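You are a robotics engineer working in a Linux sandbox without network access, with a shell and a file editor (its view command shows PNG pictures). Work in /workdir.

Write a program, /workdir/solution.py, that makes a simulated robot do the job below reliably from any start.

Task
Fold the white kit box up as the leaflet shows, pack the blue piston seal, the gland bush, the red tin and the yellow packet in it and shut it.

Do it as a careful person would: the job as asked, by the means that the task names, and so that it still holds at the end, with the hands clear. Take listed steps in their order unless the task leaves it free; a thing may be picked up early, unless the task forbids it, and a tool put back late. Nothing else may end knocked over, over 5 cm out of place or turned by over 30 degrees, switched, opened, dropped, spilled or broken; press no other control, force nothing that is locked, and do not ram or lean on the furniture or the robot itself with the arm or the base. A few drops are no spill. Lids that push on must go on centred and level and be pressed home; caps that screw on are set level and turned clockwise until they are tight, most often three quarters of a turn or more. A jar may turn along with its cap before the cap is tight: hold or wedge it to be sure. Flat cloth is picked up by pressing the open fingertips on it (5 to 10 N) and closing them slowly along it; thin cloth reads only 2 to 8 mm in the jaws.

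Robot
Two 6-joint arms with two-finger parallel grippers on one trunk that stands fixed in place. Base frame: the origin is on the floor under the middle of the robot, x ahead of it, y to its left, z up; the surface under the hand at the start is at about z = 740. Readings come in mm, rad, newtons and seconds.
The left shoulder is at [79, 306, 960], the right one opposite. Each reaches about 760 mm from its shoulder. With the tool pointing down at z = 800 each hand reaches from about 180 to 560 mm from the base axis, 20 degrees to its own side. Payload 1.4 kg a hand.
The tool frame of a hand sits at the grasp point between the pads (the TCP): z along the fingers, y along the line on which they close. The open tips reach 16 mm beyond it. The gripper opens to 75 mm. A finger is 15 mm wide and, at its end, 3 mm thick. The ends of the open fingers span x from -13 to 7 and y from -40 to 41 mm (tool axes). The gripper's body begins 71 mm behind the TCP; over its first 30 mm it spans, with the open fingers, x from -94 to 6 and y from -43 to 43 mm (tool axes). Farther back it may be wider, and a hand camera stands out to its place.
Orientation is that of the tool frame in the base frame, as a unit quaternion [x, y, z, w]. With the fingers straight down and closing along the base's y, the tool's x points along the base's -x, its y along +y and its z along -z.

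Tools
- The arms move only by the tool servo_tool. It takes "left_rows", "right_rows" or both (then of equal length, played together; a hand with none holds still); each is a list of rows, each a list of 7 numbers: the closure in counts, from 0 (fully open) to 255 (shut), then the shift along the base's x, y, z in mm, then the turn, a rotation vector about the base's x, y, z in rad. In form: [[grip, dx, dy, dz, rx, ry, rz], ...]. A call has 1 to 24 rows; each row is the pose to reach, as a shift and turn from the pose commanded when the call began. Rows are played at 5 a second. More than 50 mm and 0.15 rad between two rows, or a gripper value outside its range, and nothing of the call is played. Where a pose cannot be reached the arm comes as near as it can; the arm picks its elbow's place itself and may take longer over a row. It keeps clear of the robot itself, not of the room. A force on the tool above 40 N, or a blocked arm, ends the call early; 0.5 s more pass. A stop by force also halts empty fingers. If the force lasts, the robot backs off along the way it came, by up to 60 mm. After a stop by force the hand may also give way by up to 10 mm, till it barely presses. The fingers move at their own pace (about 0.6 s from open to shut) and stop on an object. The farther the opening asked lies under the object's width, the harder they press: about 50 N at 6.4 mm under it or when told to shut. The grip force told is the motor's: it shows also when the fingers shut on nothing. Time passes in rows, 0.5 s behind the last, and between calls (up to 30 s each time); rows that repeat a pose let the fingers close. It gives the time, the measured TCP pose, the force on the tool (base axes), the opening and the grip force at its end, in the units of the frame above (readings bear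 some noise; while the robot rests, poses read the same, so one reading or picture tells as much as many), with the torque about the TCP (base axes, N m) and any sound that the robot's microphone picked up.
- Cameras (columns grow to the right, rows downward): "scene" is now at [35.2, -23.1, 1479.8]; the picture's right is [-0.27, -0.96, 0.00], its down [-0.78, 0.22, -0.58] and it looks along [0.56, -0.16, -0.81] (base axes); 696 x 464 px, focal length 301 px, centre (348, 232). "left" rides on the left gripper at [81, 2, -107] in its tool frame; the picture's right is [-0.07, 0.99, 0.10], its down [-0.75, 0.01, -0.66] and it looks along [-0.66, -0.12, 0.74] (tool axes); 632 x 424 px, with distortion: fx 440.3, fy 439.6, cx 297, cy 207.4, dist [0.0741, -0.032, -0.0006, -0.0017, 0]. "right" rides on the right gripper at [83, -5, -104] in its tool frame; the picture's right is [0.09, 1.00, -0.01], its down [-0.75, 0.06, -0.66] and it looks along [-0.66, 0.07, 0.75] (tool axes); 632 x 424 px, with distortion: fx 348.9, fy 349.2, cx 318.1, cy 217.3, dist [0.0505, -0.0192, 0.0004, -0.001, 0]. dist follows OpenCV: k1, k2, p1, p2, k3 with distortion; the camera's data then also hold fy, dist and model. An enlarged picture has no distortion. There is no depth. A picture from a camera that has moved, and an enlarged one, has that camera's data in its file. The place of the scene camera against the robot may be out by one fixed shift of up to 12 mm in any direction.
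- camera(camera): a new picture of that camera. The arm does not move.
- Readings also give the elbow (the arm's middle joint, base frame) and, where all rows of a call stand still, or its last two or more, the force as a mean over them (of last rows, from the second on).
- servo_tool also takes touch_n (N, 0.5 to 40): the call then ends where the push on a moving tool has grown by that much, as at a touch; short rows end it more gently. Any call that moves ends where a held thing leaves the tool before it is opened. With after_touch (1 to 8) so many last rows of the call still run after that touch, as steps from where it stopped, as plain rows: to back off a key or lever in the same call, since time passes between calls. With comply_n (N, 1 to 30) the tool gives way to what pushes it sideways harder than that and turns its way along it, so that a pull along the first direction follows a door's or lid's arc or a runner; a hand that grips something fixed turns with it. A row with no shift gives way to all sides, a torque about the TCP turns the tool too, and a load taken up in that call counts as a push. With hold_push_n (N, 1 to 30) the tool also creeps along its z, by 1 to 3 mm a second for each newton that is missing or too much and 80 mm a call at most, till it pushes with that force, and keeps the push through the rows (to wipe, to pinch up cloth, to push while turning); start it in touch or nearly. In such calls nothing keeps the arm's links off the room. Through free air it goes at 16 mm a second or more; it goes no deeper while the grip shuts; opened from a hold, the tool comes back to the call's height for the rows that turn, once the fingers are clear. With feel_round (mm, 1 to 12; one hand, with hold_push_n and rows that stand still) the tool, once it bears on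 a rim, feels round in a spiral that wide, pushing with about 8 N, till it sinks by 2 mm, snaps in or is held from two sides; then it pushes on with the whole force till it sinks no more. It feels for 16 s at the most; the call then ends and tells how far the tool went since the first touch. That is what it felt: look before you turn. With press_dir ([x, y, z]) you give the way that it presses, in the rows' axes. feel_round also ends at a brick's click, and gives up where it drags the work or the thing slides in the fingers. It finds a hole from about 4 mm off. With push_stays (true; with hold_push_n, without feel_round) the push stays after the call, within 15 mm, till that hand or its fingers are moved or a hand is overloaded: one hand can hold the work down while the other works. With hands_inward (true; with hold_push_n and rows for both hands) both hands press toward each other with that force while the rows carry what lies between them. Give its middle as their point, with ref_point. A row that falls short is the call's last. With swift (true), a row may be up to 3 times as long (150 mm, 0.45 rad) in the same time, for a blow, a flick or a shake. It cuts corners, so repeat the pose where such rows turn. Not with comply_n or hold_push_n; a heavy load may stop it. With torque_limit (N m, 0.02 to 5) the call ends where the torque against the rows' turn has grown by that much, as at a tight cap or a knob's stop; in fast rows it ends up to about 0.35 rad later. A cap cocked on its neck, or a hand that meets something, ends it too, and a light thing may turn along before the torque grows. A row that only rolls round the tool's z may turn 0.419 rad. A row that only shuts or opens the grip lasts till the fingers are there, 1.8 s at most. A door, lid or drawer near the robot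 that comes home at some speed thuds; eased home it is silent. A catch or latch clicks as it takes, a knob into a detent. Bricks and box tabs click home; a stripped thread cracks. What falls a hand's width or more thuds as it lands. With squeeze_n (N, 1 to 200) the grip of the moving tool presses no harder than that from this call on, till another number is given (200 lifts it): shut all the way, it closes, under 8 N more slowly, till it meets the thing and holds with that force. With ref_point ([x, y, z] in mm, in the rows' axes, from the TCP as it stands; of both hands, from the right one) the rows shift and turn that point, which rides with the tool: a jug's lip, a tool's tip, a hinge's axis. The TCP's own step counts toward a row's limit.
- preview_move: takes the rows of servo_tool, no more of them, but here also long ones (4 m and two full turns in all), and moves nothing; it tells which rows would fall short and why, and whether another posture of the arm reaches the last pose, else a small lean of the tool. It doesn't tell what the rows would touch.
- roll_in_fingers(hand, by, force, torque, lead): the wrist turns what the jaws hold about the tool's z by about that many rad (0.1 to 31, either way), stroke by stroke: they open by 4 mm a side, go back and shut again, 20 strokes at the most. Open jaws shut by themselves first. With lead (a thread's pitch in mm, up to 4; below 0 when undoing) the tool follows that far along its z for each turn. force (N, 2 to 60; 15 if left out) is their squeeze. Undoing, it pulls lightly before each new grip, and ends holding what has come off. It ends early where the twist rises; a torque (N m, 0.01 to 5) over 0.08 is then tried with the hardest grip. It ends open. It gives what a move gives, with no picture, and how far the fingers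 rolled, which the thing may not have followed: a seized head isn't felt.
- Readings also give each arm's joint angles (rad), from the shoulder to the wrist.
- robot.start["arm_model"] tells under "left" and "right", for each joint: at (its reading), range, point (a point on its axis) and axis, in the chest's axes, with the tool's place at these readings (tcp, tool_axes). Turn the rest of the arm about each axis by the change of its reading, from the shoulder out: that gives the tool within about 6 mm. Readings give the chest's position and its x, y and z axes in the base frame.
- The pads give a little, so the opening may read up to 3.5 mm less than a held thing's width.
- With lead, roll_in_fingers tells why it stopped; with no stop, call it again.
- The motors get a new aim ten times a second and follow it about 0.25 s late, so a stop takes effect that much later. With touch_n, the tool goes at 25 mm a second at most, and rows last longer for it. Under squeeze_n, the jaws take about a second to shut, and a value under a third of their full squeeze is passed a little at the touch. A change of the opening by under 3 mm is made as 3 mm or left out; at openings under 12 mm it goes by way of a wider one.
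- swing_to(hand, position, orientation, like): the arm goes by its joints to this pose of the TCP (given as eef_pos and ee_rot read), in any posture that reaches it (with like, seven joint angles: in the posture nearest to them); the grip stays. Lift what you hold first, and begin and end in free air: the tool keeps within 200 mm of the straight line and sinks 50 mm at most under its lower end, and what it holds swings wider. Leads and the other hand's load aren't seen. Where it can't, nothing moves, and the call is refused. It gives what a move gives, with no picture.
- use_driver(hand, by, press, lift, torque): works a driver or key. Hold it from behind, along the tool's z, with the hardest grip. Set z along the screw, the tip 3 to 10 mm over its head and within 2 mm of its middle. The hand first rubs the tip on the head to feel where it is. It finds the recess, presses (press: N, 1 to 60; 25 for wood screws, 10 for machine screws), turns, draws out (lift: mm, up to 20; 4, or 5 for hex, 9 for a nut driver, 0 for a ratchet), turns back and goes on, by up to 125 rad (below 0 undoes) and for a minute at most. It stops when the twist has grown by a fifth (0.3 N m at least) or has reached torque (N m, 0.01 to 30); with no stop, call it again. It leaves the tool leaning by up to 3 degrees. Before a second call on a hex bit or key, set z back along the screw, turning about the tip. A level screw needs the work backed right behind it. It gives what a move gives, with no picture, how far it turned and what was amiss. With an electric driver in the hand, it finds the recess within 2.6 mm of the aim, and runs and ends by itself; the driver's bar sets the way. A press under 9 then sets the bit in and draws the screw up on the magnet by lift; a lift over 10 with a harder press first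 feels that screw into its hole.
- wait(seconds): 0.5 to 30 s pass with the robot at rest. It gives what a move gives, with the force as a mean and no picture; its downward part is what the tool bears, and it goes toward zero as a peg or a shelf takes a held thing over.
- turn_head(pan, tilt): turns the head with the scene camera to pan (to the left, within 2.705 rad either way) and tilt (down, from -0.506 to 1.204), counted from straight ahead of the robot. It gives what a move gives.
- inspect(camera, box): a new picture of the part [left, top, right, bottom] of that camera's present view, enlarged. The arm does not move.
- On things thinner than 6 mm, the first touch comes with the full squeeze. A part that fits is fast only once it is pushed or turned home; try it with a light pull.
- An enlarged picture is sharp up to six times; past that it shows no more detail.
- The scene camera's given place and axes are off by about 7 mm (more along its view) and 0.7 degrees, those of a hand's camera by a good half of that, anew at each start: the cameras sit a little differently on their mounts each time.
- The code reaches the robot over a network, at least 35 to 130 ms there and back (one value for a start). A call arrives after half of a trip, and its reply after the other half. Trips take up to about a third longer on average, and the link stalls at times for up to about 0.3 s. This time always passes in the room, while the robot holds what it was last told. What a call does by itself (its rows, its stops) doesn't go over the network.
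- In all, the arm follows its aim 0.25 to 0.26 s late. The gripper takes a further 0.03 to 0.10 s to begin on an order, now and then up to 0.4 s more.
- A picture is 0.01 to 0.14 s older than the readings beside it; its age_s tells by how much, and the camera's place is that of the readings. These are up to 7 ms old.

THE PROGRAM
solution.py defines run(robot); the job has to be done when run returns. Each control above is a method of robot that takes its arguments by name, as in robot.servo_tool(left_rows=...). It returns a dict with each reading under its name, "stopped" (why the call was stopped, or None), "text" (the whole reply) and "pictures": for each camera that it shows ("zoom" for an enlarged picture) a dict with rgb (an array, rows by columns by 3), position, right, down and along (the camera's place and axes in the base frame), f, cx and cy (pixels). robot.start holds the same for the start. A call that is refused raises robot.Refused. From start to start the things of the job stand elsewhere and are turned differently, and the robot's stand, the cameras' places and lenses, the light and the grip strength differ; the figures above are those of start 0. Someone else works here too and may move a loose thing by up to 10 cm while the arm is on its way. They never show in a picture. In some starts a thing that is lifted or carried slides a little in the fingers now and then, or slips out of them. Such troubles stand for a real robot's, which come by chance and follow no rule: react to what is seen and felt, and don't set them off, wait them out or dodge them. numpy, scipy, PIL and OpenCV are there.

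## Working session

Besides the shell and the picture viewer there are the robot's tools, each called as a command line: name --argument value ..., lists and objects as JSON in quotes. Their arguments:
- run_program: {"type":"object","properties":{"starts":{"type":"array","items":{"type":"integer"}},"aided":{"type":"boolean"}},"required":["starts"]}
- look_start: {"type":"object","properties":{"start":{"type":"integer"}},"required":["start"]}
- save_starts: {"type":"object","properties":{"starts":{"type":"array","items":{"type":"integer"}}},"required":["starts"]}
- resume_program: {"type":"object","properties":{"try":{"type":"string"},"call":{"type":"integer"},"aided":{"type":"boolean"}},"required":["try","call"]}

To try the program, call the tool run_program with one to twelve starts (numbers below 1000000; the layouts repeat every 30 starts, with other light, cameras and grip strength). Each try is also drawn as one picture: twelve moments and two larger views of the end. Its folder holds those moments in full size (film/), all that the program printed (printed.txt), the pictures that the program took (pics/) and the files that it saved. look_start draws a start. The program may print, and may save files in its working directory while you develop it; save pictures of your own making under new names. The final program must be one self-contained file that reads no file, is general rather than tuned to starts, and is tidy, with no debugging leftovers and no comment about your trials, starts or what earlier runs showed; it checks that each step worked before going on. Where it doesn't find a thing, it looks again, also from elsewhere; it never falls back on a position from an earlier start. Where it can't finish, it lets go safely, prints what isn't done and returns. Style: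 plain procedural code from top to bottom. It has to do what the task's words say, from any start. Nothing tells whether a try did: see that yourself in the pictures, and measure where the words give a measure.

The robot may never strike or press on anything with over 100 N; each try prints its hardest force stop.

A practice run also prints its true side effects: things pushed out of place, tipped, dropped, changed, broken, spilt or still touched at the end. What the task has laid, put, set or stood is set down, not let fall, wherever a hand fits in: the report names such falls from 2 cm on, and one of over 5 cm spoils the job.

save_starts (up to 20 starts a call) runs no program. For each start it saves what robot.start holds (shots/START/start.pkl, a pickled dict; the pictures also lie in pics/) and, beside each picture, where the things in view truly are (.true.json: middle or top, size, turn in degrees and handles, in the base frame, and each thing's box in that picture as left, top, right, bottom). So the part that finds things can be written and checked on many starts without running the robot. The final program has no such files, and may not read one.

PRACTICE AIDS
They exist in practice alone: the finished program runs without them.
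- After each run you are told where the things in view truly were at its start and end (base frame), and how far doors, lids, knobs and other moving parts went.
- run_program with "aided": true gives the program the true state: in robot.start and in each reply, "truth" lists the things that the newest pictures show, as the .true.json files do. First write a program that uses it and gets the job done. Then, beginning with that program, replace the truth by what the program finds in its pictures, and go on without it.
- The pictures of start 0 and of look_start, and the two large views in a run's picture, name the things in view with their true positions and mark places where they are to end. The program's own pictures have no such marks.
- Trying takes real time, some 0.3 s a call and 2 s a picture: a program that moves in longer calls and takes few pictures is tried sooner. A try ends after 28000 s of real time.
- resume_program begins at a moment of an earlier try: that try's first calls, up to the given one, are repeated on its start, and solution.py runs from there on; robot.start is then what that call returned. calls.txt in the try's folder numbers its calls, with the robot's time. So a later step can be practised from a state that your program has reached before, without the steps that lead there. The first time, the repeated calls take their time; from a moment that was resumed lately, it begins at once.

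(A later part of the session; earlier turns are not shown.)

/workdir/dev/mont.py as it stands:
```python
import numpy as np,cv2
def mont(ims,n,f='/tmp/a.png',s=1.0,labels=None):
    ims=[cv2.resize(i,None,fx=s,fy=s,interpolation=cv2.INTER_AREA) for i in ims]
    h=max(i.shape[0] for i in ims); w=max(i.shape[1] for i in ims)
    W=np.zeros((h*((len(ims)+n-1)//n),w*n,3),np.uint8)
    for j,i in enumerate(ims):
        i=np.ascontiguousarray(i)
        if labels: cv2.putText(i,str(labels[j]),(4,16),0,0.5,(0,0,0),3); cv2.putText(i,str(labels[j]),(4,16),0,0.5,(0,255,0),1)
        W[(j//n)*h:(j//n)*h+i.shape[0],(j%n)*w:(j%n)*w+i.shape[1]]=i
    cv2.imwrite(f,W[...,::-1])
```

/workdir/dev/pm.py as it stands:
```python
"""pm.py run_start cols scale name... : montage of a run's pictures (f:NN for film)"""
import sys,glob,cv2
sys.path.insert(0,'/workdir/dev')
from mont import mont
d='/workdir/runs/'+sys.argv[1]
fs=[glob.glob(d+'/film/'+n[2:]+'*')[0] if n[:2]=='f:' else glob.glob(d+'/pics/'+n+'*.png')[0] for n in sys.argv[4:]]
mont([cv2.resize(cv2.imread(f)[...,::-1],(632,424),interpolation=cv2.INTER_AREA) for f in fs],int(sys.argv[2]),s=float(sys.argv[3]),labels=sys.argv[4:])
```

```bash
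cd /workdir; cat dev/parts/p1.py
```

```text
"""Fold the flat kit box, pack the four parts in it and shut it.

Lengths are in mm, forces in N and fold angles in degrees. A hand is named by
its side s: -1 is left, +1 is right. The box frame has its origin under the
middle of the floor panel, x to the right, y toward the lid and z up.
"""
import re
from itertools import product
from types import SimpleNamespace

import cv2
import numpy as np
from scipy.ndimage import binary_fill_holes, distance_transform_edt, label, map_coordinates
from scipy.optimize import linear_sum_assignment, lsq_linear
from scipy.spatial.transform import Rotation

S = SimpleNamespace()  # all that is known about the robot and the work
HAND = {-1: "left", 1: "right"}
Z = np.array([0, 0, 1.0])
rad, deg, norm = np.radians, np.degrees, np.linalg.norm


class Stuck(Exception):
    """A step could not be done."""


# ---------------------------------------------------------------- geometry


def sn(a):
    return np.sin(rad(a))


def cs(a):
    return np.cos(rad(a))


def wrap(a):
    return (a + 180) % 360 - 180


def unit(v):
    v = np.asarray(v, float)
    return v / (norm(v, axis=-1, keepdims=True) + 1e-12)


def bearing_of(v):
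    return deg(np.arctan2(v[1], v[0]))


def rot(v):
    """The rotation matrix of a rotation vector (rad)."""
    return cv2.Rodrigues(np.array(v, float))[0]


def rotvec(R):
    return Rotation.from_matrix(R).as_rotvec()


def spin(a):
    return rot([0, 0, rad(a)])


def axes(z, x):
    """Tool axes with z as given and x as near to the given way as can be."""
    z = unit(z)
    x = unit(np.array(x, float) - z * (z @ x))
    return np.c_[x, np.cross(z, x), z]


def about(point, turn):
    """The 4 x 4 motion that turns about a point (rotation vector in degrees)."""
    M = np.eye(4)
    M[:3, :3] = rot(rad(turn))
    M[:3, 3] = point - M[:3, :3] @ point
    return M


def apply(M, p):
    return np.asarray(p, float) @ M[:3, :3].T + M[:3, 3]


# ---------------------------------------------------------------- the box

CARD = 1.4  # half the card's thickness


def mirrored(half):
    return half + [(-x, y) for x, y in half[::-1]]


def make_panels():
    """name: (parent, point on the crease, crease axis, outline when flat)"""
    panels = {
        "floor": (None, None, None, mirrored([(86.5, -74), (86.5, 74)])),
        "front": ("floor", (0, -74), (-1, 0), mirrored([(87.4, -119), (87.4, -79), (86, -74)])),
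        "top": ("front", (0, -119), (-1, 0), mirrored([(83.1, -125.9), (83.1, -119)])),
        "inner": ("top", (0, -125.9), (-1, 0), mirrored(
            [(29.7, -167.5), (32, -170.5), (62.6, -170.5), (64.6, -167.5), (80.3, -167.5), (83.1, -125.9)])),
        "back": ("floor", (0, 74), (1, 0), mirrored([(86, 74), (86, 119.1)])),
        "lid": ("back", (0, 119.1), (1, 0), mirrored([(82.1, 119.1), (82.1, 256.4), (76.8, 257.6)])),
        "flap": ("lid", (0, 257.6), (1, 0), mirrored([(76.8, 257.6), (65.2, 293.1)])),
    }
    for s in (-1, 1):
        for name, parent, point, axis, outline in [
            ("side", "floor", (s * 86.5, 0), (0, -s), [(86.5, -70.8), (130.6, -70.8), (130.6, 70.8), (86.5, 70.8)]),
            ("front ear", ("side", s), (0, -70.8), (-1, 0),
             [(89.2, -70.8), (89.2, -128.3), (118.8, -128.3), (128.7, -108.3), (128.7, -70.8)]),
            ("back ear", ("side", s), (0, 70.8), (1, 0),
             [(128.7, 70.8), (128.7, 103), (118.8, 123), (89.2, 123), (89.2, 70.8)]),
            ("wing", "lid", (s * 82.1, 0), (0, -s),
             [(82.1, 125), (88.9, 126.8), (97.6, 132.6), (108.6, 146.8), (118.3, 165.5), (118.3, 235.7),
              (82.1, 249.6)]),
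        ]:
            panels[name, s] = (parent, point, axis, [(s * x, y) for x, y in outline][::s])
    return panels


PANELS = make_panels()
NAMES = list(PANELS)

# What is estimated from the pictures lies in one vector, S.x: the box's x, y and
# yaw, the table's height, how far the tray is rocked back, the fold angles, the
# error of the scene camera and, for each arm, the errors of its joints (0:6),
# of its stand (6:11) and of its camera's mount (11:17), and its sag (17:20).
TABLE, ROCK = 3, 4
FOLD = {name: 4 + i for i, name in enumerate(NAMES)}
UPRIGHT = [FOLD[name] for name in NAMES if isinstance(name, tuple)]  # folds that spring back to upright at most
SCENE = slice(19, 25)
ARM = {-1: slice(25, 45), 1: slice(45, 65)}
SPREAD = np.r_[0, 0, 0, 10, np.zeros(15), [9] * 3, [.7] * 3,
               ([2.5] * 6 + [8, 8, 3, .3, .3] + [4] * 3 + [.5] * 3 + [1] * 3) * 2]


def box_frame(x):
    M = np.eye(4)
    M[:3, :3] = spin(x[2])
    M[:3, 3] = x[0], x[1], x[TABLE]
    return M


def panel_frames(x):
    """For each panel, the motion from the flat blank to where it is."""
    F = [box_frame(x) @ about([0, 74, CARD], [-x[ROCK], 0, 0])]
    for name in NAMES[1:]:
        parent, point, axis, _ = PANELS[name]
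        F.append(F[NAMES.index(parent)] @ about([*point, CARD], np.array([*axis, 0]) * x[FOLD[name]]))
    return np.array(F)


def angle(name):
    return S.x[FOLD[name]]


def at(*p):
    """A point of the box frame in the base frame."""
    return apply(box_frame(S.x), p)


def along(*v):
    """A direction of the box frame in the base frame."""
    return spin(S.x[2]) @ np.array(v, float)


def tool(z, x=(0, -1, 0)):
    """Tool axes given in the box frame."""
    return spin(S.x[2]) @ axes(z, x)


# ---------------------------------------------------------------- the arms

JOINTS = [0, 1, 3, 4, 5, 6]
TIP = np.array([0, 0, 16.0])  # the fingertips in the tool frame
STIFFNESS = np.array([80, 80, 80, 10, 10, 10]) * 1e3  # of the joints, N mm / rad
MARGINS = rad([[3, 3, 22, 3, 3, 3], [-3] * 6])  # kept from the joints' limits
LAG = np.array([4, 13, 11, 7, 7, 8]) * 1e-3  # by how much friction keeps a joint back, rad


def arm_model(start, s):
    m, chest = start["arm_model"][HAND[s]], np.array(start["chest position"])
    return dict(at=np.array(m["at"])[JOINTS], range=np.array(m["range"])[JOINTS].T,
                point=np.array(m["point"])[JOINTS] + chest, axis=unit(np.array(m["axis"])[JOINTS]),
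                tcp=m["tcp"] + chest, R=Rotation.from_matrix(np.array(m["tool_axes"]).T).as_matrix())


def forward(s, q):
    """The TCP, the tool's axes and each joint's point and axis at these joint angles."""
    m, R, t, points, lines = S.model[s], np.eye(3), np.zeros(3), [], []
    for point, axis, a in zip(m["point"], m["axis"], q - m["at"]):
        points.append(R @ point + t)
        lines.append(R @ axis)
        R = R @ rot(axis * a)
        t = points[-1] - R @ point
    return R @ m["tcp"] + t, R @ m["R"], np.array(points), np.array(lines)


def inverse(s, p, R, q, limits=(-9, 9)):
    """Joint angles near q that bring the fingertips exactly, and the tool's axes nearly, to a pose of the TCP."""
    for k in range(60):
        p0, R0, points, lines = forward(s, q)
        weight = 200 if k < 8 else 25
        e = np.r_[p - p0 + (R - R0) @ TIP, weight * rotvec(R @ R0.T)]
        J = np.c_[np.cross(lines, p0 + R0 @ TIP - points), weight * lines]
        step, low, high = np.linalg.solve(J @ J.T + 25 * np.eye(6), J @ e), limits[0] - q, limits[1] - q
        if ((step < low) | (step > high)).any():
            step = lsq_linear(np.vstack([J.T, 5 * np.eye(6)]), np.r_[e, np.zeros(6)], (low, high), "bvls").x
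        if abs(e).max() < .02 or k > 8 and abs(step).max() < 1e-4:
            break
        q = np.clip(q + step * min(1, .3 / (abs(step).max() + 1e-9)), *limits)
    return q, norm(e[:3]), deg(norm(e[3:]) / weight)


def stand(s, x):
    """Where the arm's stand truly is, as a motion from where it is said to be."""
    c = x[ARM[s]]
    M = about(S.model[s]["point"][0], [c[9], c[10], 0])
    M[:3, 3] += c[6:9]
    return M


def joint_errors(s, q, x):
    c = x[ARM[s]]
    p, R, points, lines = forward(s, q)
    lever = (np.cross(p + R @ [-40, 0, -130] - points, -Z) * lines).sum(1) / 300
    return rad(c[:6] + lever * c[[17, 17, 18, 19, 19, 19]])


def true_pose(s, q, x=None):
    """The fingertips, the tool's axes and the joints as they truly lie at these joint readings."""
    x = S.x if x is None else x
    M = stand(s, x)
    p, R, points, _ = forward(s, q + joint_errors(s, q, x))
    return apply(M, p + R @ TIP), M[:3, :3] @ R, apply(M, points)


def true_inverse(s, tip, R, q):
    """The joint readings for a true pose, and by how many degrees the tool has to lean away from it."""
    M, limits = np.linalg.inv(stand(s, S.x)), S.model[s]["range"] + MARGINS
    for _ in range(2):
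        errors = joint_errors(s, q, S.x)
        q, miss, lean = inverse(s, apply(M, tip - R @ TIP), M[:3, :3] @ R, q + errors, limits + errors)
        q = q - errors
    return q, lean if miss < 4 else 180


def read_pose(s):
    return np.array(S.reply[HAND[s] + "_eef_pos"]), Rotation.from_quat(S.reply[HAND[s] + "_ee_rot"]).as_matrix()


def read_joints(s):
    return inverse(s, *read_pose(s), np.array(S.reply[HAND[s] + "_joint angles"])[JOINTS])[0]


def gap(s):
    return S.reply[HAND[s] + "_finger_gap"]


def tip_now(s):
    return true_pose(s, read_joints(s))[0]


def aim(s):
    return true_pose(s, S.arm[s]["q"])[:2]


def tip_jacobian(s, q):
    p, R, points, lines = forward(s, q)
    return np.cross(lines, p + R @ TIP - points)


def stiffness(s):
    J = tip_jacobian(s, S.arm[s]["q"])
    return np.linalg.inv(J.T @ (J / STIFFNESS[:, None]))


def push_now(s):
    """The force with which the fingertips press, from how far they trail their command."""
    return S.arm[s]["push"] + stiffness(s) @ (aim(s)[0] - tip_now(s))


def call(name, **arguments):
    reply = getattr(S.robot, name)(**arguments)
    if "left_eef_pos" in reply:
        S.reply = reply
        S.clicks += sum(line.count("click") for line in reply["text"].split("\n") if "heard" in line)
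    return reply


def plan(paths, speed, ramp):
    """Each arm's state at every row along paths of (tip, tool axes[, opening[, push]])."""
    here = {s: (*aim(s), S.arm[s]["gap"], S.arm[s]["push"]) for s in paths}
    state, rows = S.arm, []
    for k in range(max(map(len, paths.values()))):
        there, n = {}, 1
        for s, path in paths.items():
            tip, R, opening, push = (*path[min(k, len(path) - 1)], None, None)[:4]
            a = here[s]
            b = there[s] = tip, R, a[2] if opening is None else opening, 0 * Z if push is None else push
            n = max(n, norm(b[0] - a[0]) / speed, norm(rotvec(R @ a[1].T)) / .13, norm(b[3] - a[3]) / ramp)
        for u in np.linspace(0, 1, int(np.ceil(n - .01)) + 1)[1:]:
            state = dict(state)
            for s, old in state.items():
                q, opening, push = old["q"], old["gap"], old["push"]
                if s in paths:
                    a, b = here[s], there[s]
                    tip, opening, push = (a[j] + (b[j] - a[j]) * u for j in (0, 2, 3))
                    q, lean = true_inverse(s, tip, rot(u * rotvec(b[1] @ a[1].T)) @ a[1], q)
                    if lean > 30:
                        raise Stuck(f"the {HAND[s]} hand cannot reach {tip.round()}")
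                lag = np.clip(old["lag"] + 2 * (q - old["q"]), -LAG, LAG)
                low, high = S.model[s]["range"]
                command = np.clip(q + lag + tip_jacobian(s, q) @ push / STIFFNESS, low + .04, high - .04)
                state[s] = dict(q=q, lag=lag, gap=opening, push=push, command=forward(s, command)[:2])
            rows.append(state)
        here = there
    return rows


def make_rows(states, hands):
    """The arguments of one call that plays the first states, and for each row the number of its state."""
    rows, index = {s: [] for s in hands}, []
    last = {s: S.arm[s]["command"] for s in hands}
    for j, state in enumerate(states):
        step = {s: (state[s]["command"][0] - last[s][0], rotvec(state[s]["command"][1] @ last[s][1].T)) for s in hands}
        n = int(max(max(norm(d) / 48, norm(w) / .135) for d, w in step.values())) + 1
        if index and (len(index) + n > 24 or max(norm(r[-1][4:]) for r in rows.values()) > 1.4):
            break
        for s in hands:
            p, R = S.arm[s]["command"]
            for u in np.linspace(0, 1, n + 1)[1:]:
                rows[s].append([round(255 * (1 - state[s]["gap"] / 75))] + np.r_[
                    last[s][0] + u * step[s][0] - p, rotvec(rot(u * step[s][1]) @ last[s][1] @ R.T)].tolist())
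            last[s] = state[s]["command"]
        index += [j] * n
    return {HAND[s] + "_rows": r for s, r in rows.items()}, index


def command_afresh(s):
    """After a stop, the pose that rows count from is known only roughly; this pins it down again."""
    p, R = S.arm[s]["command"]
    S.unsure.discard(s)
    call("swing_to", hand=HAND[s], position=p.tolist(), orientation=Rotation.from_matrix(R).as_quat().tolist())


def move(paths, speed=40, ramp=3, **options):
    """Play the hands' paths together, leaving out a few rows if need be; speed is in mm a row, ramp in N a row."""
    states, hands, stops, left_out = plan(paths, speed, ramp), list(paths), 0, 0
    at_rest = {s: read_pose(s) for s in HAND if s not in paths}
    while states:
        rows, index = make_rows(states, hands)
        short = re.search(r"row (\d+): ([^;]*)", call("preview_move", **rows)["text"])
        if short:
            del states[index[int(short.group(1)) - 1]]
            left_out += 1
            if left_out > 5:
                raise Stuck(short.group(2))
            continue
        stopped = call("servo_tool", **rows, **options)["stopped"]
        row = re.search(r"row (\d+)", stopped or "")
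        j = index[min(len(index), int(row.group(1))) - 1] if row else index[-1]
        S.arm, states = {s: dict(a) for s, a in states[j].items()}, states[j + (not stopped):]
        if stopped:
            hands, stops, options, S.unsure = list(HAND), stops + 1, {}, set(HAND)
            for s in HAND:
                S.arm[s]["command"] = at_rest.get(s, read_pose(s))
            stuck = "left the tool" not in stopped or stops > 5
            for s in HAND if stuck else at_rest if stops == 3 else ():
                S.arm[s].update(q=read_joints(s), push=0 * Z)
                states = [{**state, s: S.arm[s]} for state in states]
            if stuck:
                raise Stuck(stopped)
    for s in S.unsure & set(paths):
        if S.arm[s]["gap"] > 70 and aim(s)[0][2] > S.x[TABLE] + 60:
            command_afresh(s)


def go(s, *path, **options):
    move({s: path}, **options)


def rise(s, height=75, opening=None):
    """Waypoints that take the push off and lift the hand."""
    tip, R = aim(s)
    return [(tip, R, opening), (np.r_[tip[:2], max(tip[2], S.x[TABLE] + height)], R)]
```

View /workdir/runs/108_start117/film.png

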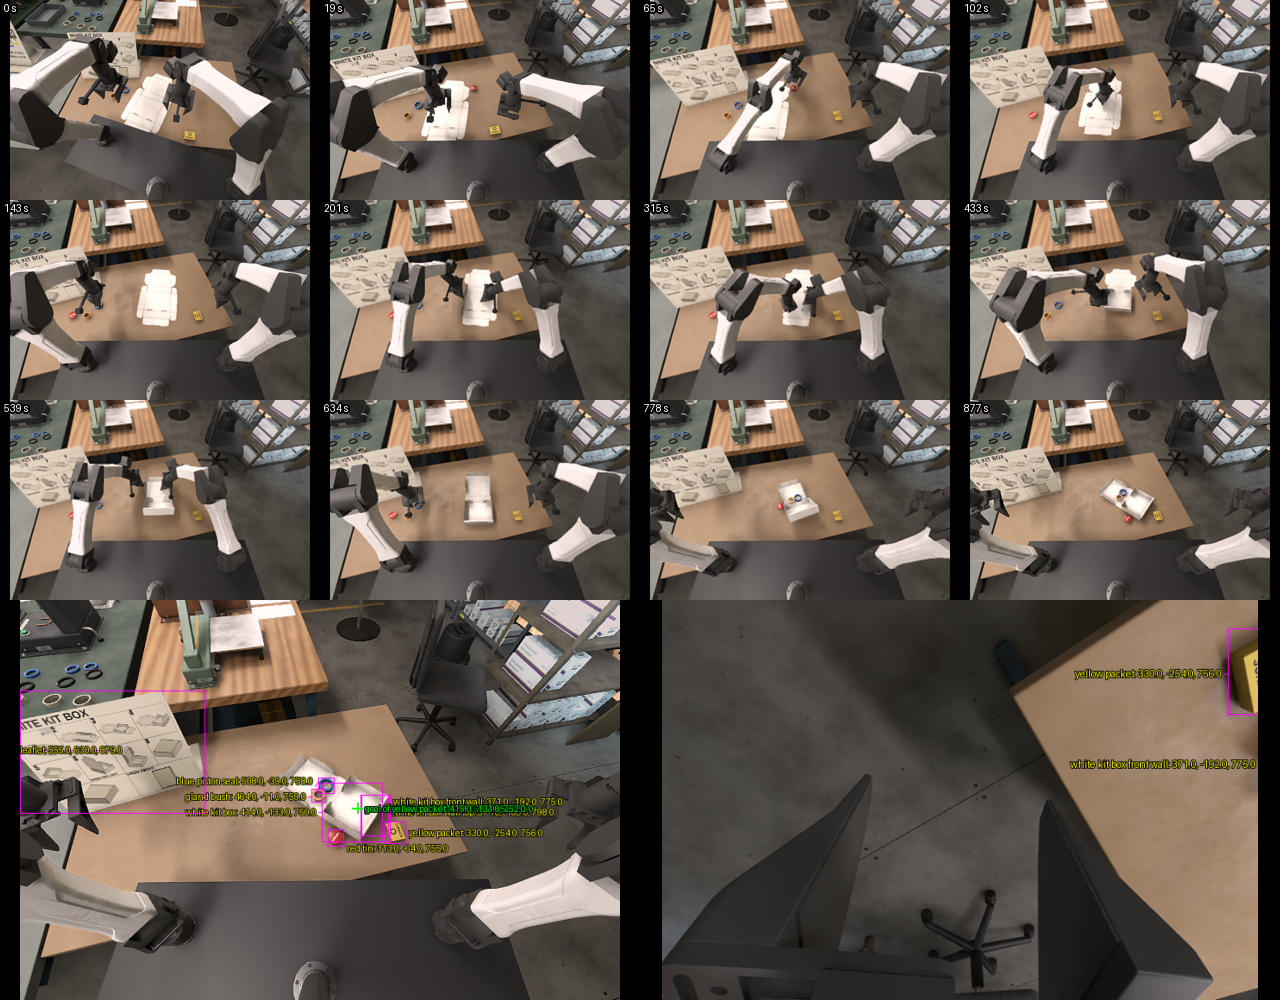

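```bash
cd /workdir; cat runs/108_start117/printed.txt; ls runs/108_start117/pics | grep png | tail -50 | tr '\n' ' '; echo; tail -190 runs/108_start117/calls.txt | grep -v preview | cut -c1-150
```

```text
carry_in: the red tin is not in the jaws
carry_in: the red tin is not in the jaws
carry_in: stopped in row 3 (left hand): the force on the tool passed its limit at 40 N (the readings are from after the stop); the commanded pose is now the measured one
Gave up because the box is not to be seen. Not done: pack the red tin, pack the yellow packet, shut the box.
425_zoom.png 426_left.png 429_zoom.png 441_zoom.png 442_left.png 454_zoom.png 455_left.png 501_zoom.png 502_left.png 503_right.png 542_zoom.png 543_left.png 544_right.png 547_zoom.png 563_zoom.png 564_right.png 572_zoom.png 602_zoom.png 603_left.png 615_zoom.png 642_zoom.png 643_right.png 657_zoom.png 658_left.png 659_right.png 660_zoom.png 669_left.png 691_zoom.png 710_zoom.png 711_zoom.png 716_left.png 738_zoom.png 759_zoom.png 760_zoom.png 767_left.png 787_zoom.png 807_zoom.png 808_zoom.png 809_scene.png 814_left.png 849_zoom.png 850_zoom.png 864_zoom.png 865_zoom.png 866_scene.png 873_left.png 894_zoom.png 919_zoom.png 920_zoom.png 933_zoom.png 
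707 691.8 s servo_tool
709 693.5 s servo_tool
711 695.2 s servo_tool
712 695.3 s inspect
713 695.4 s inspect
715 696.6 s servo_tool
717 699.8 s servo_tool
719 700.7 s servo_tool
720 700.8 s camera
722 702.4 s servo_tool
724 703.7 s servo_tool
726 706.0 s servo_tool
728 706.9 s servo_tool
730 707.8 s servo_tool
732 708.7 s servo_tool
734 713.2 s servo_tool
736 714.6 s servo_tool
738 718.4 s servo_tool
739 718.5 s inspect
741 721.8 s servo_tool
743 722.8 s servo_tool
745 725.1 s servo_tool
747 727.2 s servo_tool
749 728.3 s servo_tool
750 729.1 s swing_to
752 731.0 s servo_tool
753 731.9 s swing_to
755 733.0 s servo_tool
756 733.8 s swing_to
758 738.1 s servo_tool
759 738.2 s inspect
760 738.7 s inspect
761 738.8 s camera
763 740.3 s servo_tool
765 743.4 s servo_tool
766 743.5 s camera
768 745.2 s servo_tool
770 746.5 s servo_tool
772 747.4 s servo_tool
774 748.3 s servo_tool
776 750.6 s servo_tool
778 751.8 s servo_tool
780 752.7 s servo_tool
782 753.6 s servo_tool
784 761.1 s servo_tool
786 762.9 s servo_tool
788 764.4 s servo_tool
790 766.5 s servo_tool
792 767.6 s servo_tool
793 768.4 s swing_to
795 770.4 s servo_tool
797 771.5 s servo_tool
798 772.3 s swing_to
800 775.4 s servo_tool
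801 775.5 s inspect
802 776.0 s inspect
804 779.7 s servo_tool
806 780.8 s servo_tool
807 781.7 s swing_to
809 783.6 s servo_tool
811 784.7 s servo_tool
812 785.5 s swing_to
814 786.8 s servo_tool
815 786.9 s inspect
816 795.9 s inspect
817 796.0 s camera
819 797.4 s servo_tool
821 800.5 s servo_tool
823 802.8 s servo_tool
824 802.9 s camera
826 804.5 s servo_tool
828 805.8 s servo_tool
830 806.7 s servo_tool
832 809.0 s servo_tool
834 810.2 s servo_tool
836 811.1 s servo_tool
838 815.6 s servo_tool
840 816.9 s servo_tool
842 820.2 s servo_tool
844 822.4 s servo_tool
845 822.5 s inspect
847 824.4 s servo_tool
849 827.0 s servo_tool
851 827.9 s servo_tool
853 829.4 s servo_tool
855 830.9 s servo_tool
857 833.8 s servo_tool
859 835.4 s servo_tool
860 836.2 s swing_to
862 838.1 s servo_tool
863 838.9 s swing_to
865 840.0 s servo_tool
866 840.9 s swing_to
868 845.2 s servo_tool
869 845.3 s inspect
870 846.0 s inspect
872 851.2 s servo_tool
874 852.4 s servo_tool
875 853.2 s swing_to
877 855.3 s servo_tool
879 856.5 s servo_tool
880 857.3 s swing_to
882 858.6 s servo_tool
883 858.7 s inspect
885 869.8 s servo_tool
887 870.9 s servo_tool
888 871.7 s swing_to
890 873.6 s servo_tool
892 874.7 s servo_tool
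893 875.5 s swing_to
895 876.8 s servo_tool
```

```bash
cd /workdir; cat dev/parts/p3.py
```

```text
# ---------------------------------------------------------------- getting to know the robot and the table


def upright(heading, lean=0):
    """Tool axes pointing down, leaning toward the heading, with the camera looking that way."""
    return spin(heading) @ axes([sn(lean), 0, -cs(lean)], [-1, 0, 0])


def above(x, y, height):
    return np.array([x, y, S.x[TABLE] + height])


def clear_view(*hands):
    """Take the hands out to the sides."""
    move({s: rise(s, 170) + [(above(220, -s * 520, 220), upright(-s * 30))] for s in hands})


def stand_back(s):
    """Take a hand out of the other one's way."""
    aside = 265 + max(0, -s * S.lid_place[1])
    if -s * aim(s)[0][1] < aside:
        go(s, *rise(s, 90))
        travel(s, above(330, -s * (aside + 60), 120), upright(0))


def steady(view):
    """Take a hand's view of the box into the estimate, first seeking how the camera is truly turned."""
    s, (eye, _) = view["side"], camera_pose(view, S.x)
    wide = 9 if S.cov[ARM[s], ARM[s]][5, 5] > 3 else 3
    turns = np.stack(np.meshgrid(*[np.linspace(-wide, wide, 15)] * 3), -1).reshape(-1, 3)
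    motions = np.array([about(eye, turn) for turn in turns])
    best = motions[support(view, S.x, wide * 1.2, motions).argmax()]
    P = visible_edges(view, S.x, *camera_pose(view, S.x))[1][::6]
    if len(P) < 8:
        return False
    seen, x = project(view, *camera_pose(view, S.x), apply(best, P)), S.x
    for _ in range(3):
        u = project(view, *camera_pose(view, x), P)
        J = np.array([(project(view, *camera_pose(view, x + d), P) - u).ravel() / .01 for d in .01 * np.eye(len(x))])
        miss = (seen - u).ravel() + (x - S.x) @ J
        x = S.x + S.cov @ J @ np.linalg.solve(J.T @ S.cov @ J + 400 * np.eye(u.size), miss)
    x, cov, share = refine([view], S.x, S.cov, (14, 10, 7, 4, 2, 1.2, 1.2), x)
    if share > .55:
        S.x, S.cov = x, cov
    return share > .55


def see_blank():
    """Find the flat blank anywhere on the table."""
    for _ in range(3):
        S.overview = take(0)
        x, _, _ = refine([S.overview], find_blank(S.overview), loosen({0: 20, 1: 20, 2: 5}), (10, 7, 5))
        view = take(0, edge_points(x, S.overview["position"])[0])
        x, cov, share = refine([view], np.r_[x[:3], S.x[3:]], loosen({0: 20, 1: 20, 2: 5}), start=x)
        if share > .6:
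            S.x, S.cov = x, cov
            return
        clear_view(-1, 1)
    raise Stuck("the flat box is not to be seen")


def survey():
    """Find the blank, and learn roughly from it how the arms and the cameras are off."""
    clear_view(-1, 1)
    call("turn_head", pan=0, tilt=1.05)
    see_blank()
    map_table(S.overview)
    S.place = choose_place()
    S.lid_place = choose_lid_place()
    find_parts(PARTS)
    for x, y, height, lean in [(250, 380, 200, 10), (370, 330, 170, 0), (290, 190, 130, 0)]:
        paths = {}
        for s in HAND:
            d = at(0, 40, 0) - above(x, -s * y, 0)
            paths[s] = [(above(x, -s * y, height), upright(np.clip(bearing_of(d), -75, 75), lean))]
        move(paths)
        for s in HAND:
            if not steady(take(s)):
                see_blank()


def feel_height(s):
    """Touch the card with upright fingertips, to learn how high they truly are."""
    def height(x):
        return true_pose(s, read_joints(s), x)[0][2] - x[TABLE]

    for _ in range(2):
        R = tool(-Z, [s * .3, -1, 0])
        go(s, *[(at(s * 110, 0, z), R, 0) for z in (25, 15, 8, 3)], *[(at(s * 110, 0, 3), R, 0, -9 * Z)] * 2, speed=20)
        J = np.array([(height(S.x + d) - height(S.x)) / .01 for d in .01 * np.eye(len(S.x))])
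        gain, miss = S.cov @ J / (J @ S.cov @ J + .5), 2.4 - height(S.x)
        S.x, S.cov = S.x + gain * miss, S.cov - np.outer(gain, J @ S.cov)
        if abs(miss) < 3:
            break
    park(s)


def calibrate():
    """Look at the blank from the postures of the work to come, to learn exactly where the fingertips are."""
    park(-1, 1)
    for x, y, height, inward, ahead, camera in [
            (125, -90, 60, 10, 0, 125), (125, -110, 50, 22, 12, 90), (75, -40, 45, 31, 12, 25),
            (90, 70, 70, 48, 18, 0), (95, 130, 50, 30, 20, 0), (130, -20, 70, 0, 0, 0)]:
        R = {s: tool([-s * sn(inward), sn(ahead), -cs(inward)], [s * sn(camera), -cs(camera), 0]) for s in HAND}
        move({s: [(at(s * x, y, height), R[s], 75)] for s in HAND})
        for s in HAND:
            if not steady(take(s)):
                see_blank()
    for s in HAND:
        feel_height(s)


def fit_box(changed, hands, rocks, shift, turn, step):
    """Seek the box near where it was, standing or rocked back, and tell whether the pictures bear it out."""
    spread, start, fits = np.r_[6, 6, 3, np.zeros(len(S.x) - 3)], S.x.copy(), []
    spread[ROCK:SCENE.start] = abs(start[ROCK:SCENE.start]) > 10
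    for name, low, high in changed:
        start[FOLD[name]], spread[FOLD[name]] = (low + high) / 2, min(5, (high - low) / 8)
    P = edge_points(start, S.overview["position"])[0][(EDGES[:, 2] < 150) | (start[FOLD["back"]] > 10)]
    views = [take(0, np.vstack([P + d * (shift + 5) for d in np.vstack([np.eye(3), -np.eye(3)])]))]
    views += [take(s) for s in hands]
    for rock in rocks:
        start[ROCK], start[FOLD["back"]], spread[ROCK] = rock, rock or start[FOLD["back"]], rock > 0
        x = seek_pose(views, start, shift, turn, step)
        for reaches in [(6, 4, 3), (2.5, 2, 2)]:
            for fold in changed:
                x = seek_angle(views, x, *fold)
            x, _, share = refine(views, x, np.diag(spread ** 2), reaches, play=2)
        fits.append((share, x))
    share, x = max(fits, key=lambda fit: fit[0])
    x[UPRIGHT] = np.minimum(x[UPRIGHT], 93)
    if share > .5:
        S.x = x
    return share > .5


def look(*changed, hands=()):
    """See how the box lies now, and tell whether the hands could stay where they were for that.

    For each fold that may have moved much, changed holds its name and its lowest and highest angle.
    """
    rocks = {S.x[ROCK], .88 * S.x[ROCK]}
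    if fit_box(changed, hands, rocks, 24, 12, 4) or fit_box(changed, hands, rocks, 128, 32, 8):
        return True
    let_go()
    clear_view(-1, 1)
    if not fit_box(changed, (), {k * angle("back") * (angle("back") > 10) for k in (0, .88, 1)}, 160, 48, 8):
        raise Stuck("the box is not to be seen")
    return False
```

```bash
cd /workdir; python3 dev/pm.py 108_start117 4 0.55 767_ 787_ 807_ 809_ 814_ 849_ 850_ 865_ 866_ 873_ 894_ 920_
```

```text
(no output)
```

View /tmp/a.png

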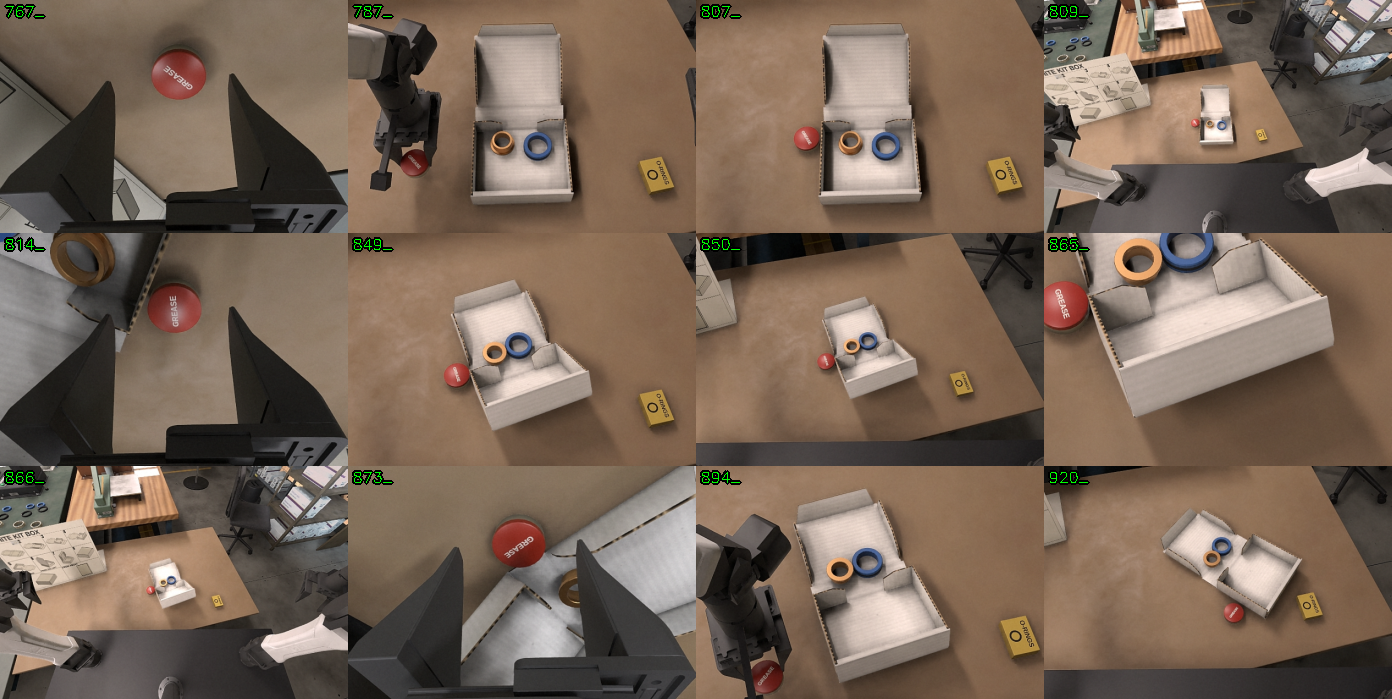

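```bash
cd /workdir; cat runs/108_start120/printed.txt; ls runs/108_start120; ls runs/108_start120/pics | grep png | tail -32 | tr '\n' ' '; echo; sort runs/108_start119/printed.txt | uniq -c;  ls runs/108_start119/pics | grep png | head -60 | tr '\n' ' '; cat dev/pk.py
```

```text
advance_blank: the red tin is not in the jaws
carry_in: the red tin is not in the jaws
The box is folded, packed and shut.
calls.txt
film
film.png
pics
printed.txt
solution.py
689_zoom.png 705_zoom.png 706_right.png 713_zoom.png 739_zoom.png 740_left.png 751_zoom.png 777_zoom.png 778_right.png 791_zoom.png 792_left.png 793_right.png 794_zoom.png 806_right.png 825_zoom.png 844_zoom.png 845_zoom.png 855_left.png 874_zoom.png 895_zoom.png 896_zoom.png 901_left.png 921_zoom.png 941_zoom.png 942_zoom.png 943_zoom.png 948_right.png 970_zoom.png 989_zoom.png 990_zoom.png 991_left.png 992_right.png 
      1 The box is folded, packed and shut.
      1 advance_blank: the yellow packet is not in the jaws
     16 advance_blank: the yellow packet is not where it was seen
000_left.png 000_right.png 000_scene.png 004_scene.png 005_zoom.png 006_scene.png 011_left.png 012_right.png 016_left.png 017_right.png 020_left.png 021_right.png 022_scene.png 023_zoom.png 033_right.png 067_scene.png 068_zoom.png 069_scene.png 072_scene.png 077_left.png 078_right.png 089_left.png 090_right.png 096_left.png 097_right.png 1006_left.png 1007_right.png 1012_left.png 1013_right.png 1026_right.png 1031_right.png 1036_right.png 1050_scene.png 1051_zoom.png 1052_scene.png 1055_scene.png 1060_left.png 1061_right.png 1070_left.png 1071_right.png 1076_left.png 1077_right.png 1090_right.png 1095_right.png 1100_right.png 1114_scene.png 1115_zoom.png 1116_scene.png 1119_scene.png 1124_right.png 112_right.png 1176_scene.png 1177_zoom.png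 1184_left.png 1185_right.png 1188_left.png 1189_right.png 118_right.png 1192_left.png 1193_right.png import sys,pickle,glob; sys.path.insert(0,'/workdir/dev')
import dv,sol,numpy as np
from sol import *
for d in sorted(sum([glob.glob('/workdir/runs/%03d_start*'%int(r)) for r in sys.argv[1:]],[])):
    dv.D.T={}
    for n,st,r in pickle.load(open(d+'/hist.pkl','rb')):
        dv.truth(r); T=dv.D.T
        if 'swing_lid_over' in st:
            b=T['']; o=[]
            for k in SPOTS:
                t=T[k]; p=(np.array(t['centre'])-b['centre'])@spin(b['yaw']); o.append('%s%s%s'%(k[0],p[:2].round().astype(int),np.round(t['size']).astype(int))+(' %d'%wrap(t['yaw']-b['yaw']) if k[0]=='y' else '')+(' tilt%d'%t['tilt'] if t.get('tilt',0)>3 else ''))
            print(d[-7:],*o); break
```

```bash
cd /workdir; python3 dev/pm.py 108_start120 4 0.55 896_ 901_ 921_ 941_ 970_ 989_ 991_ 992_; cp /tmp/a.png /tmp/b.png; python3 dev/pm.py 108_start119 4 0.55 006_ 033_ 067_ 072_ 077_ 078_ 089_ 090_ 096_ 097_ 112_r 118_r
```

```text
(no output)
```

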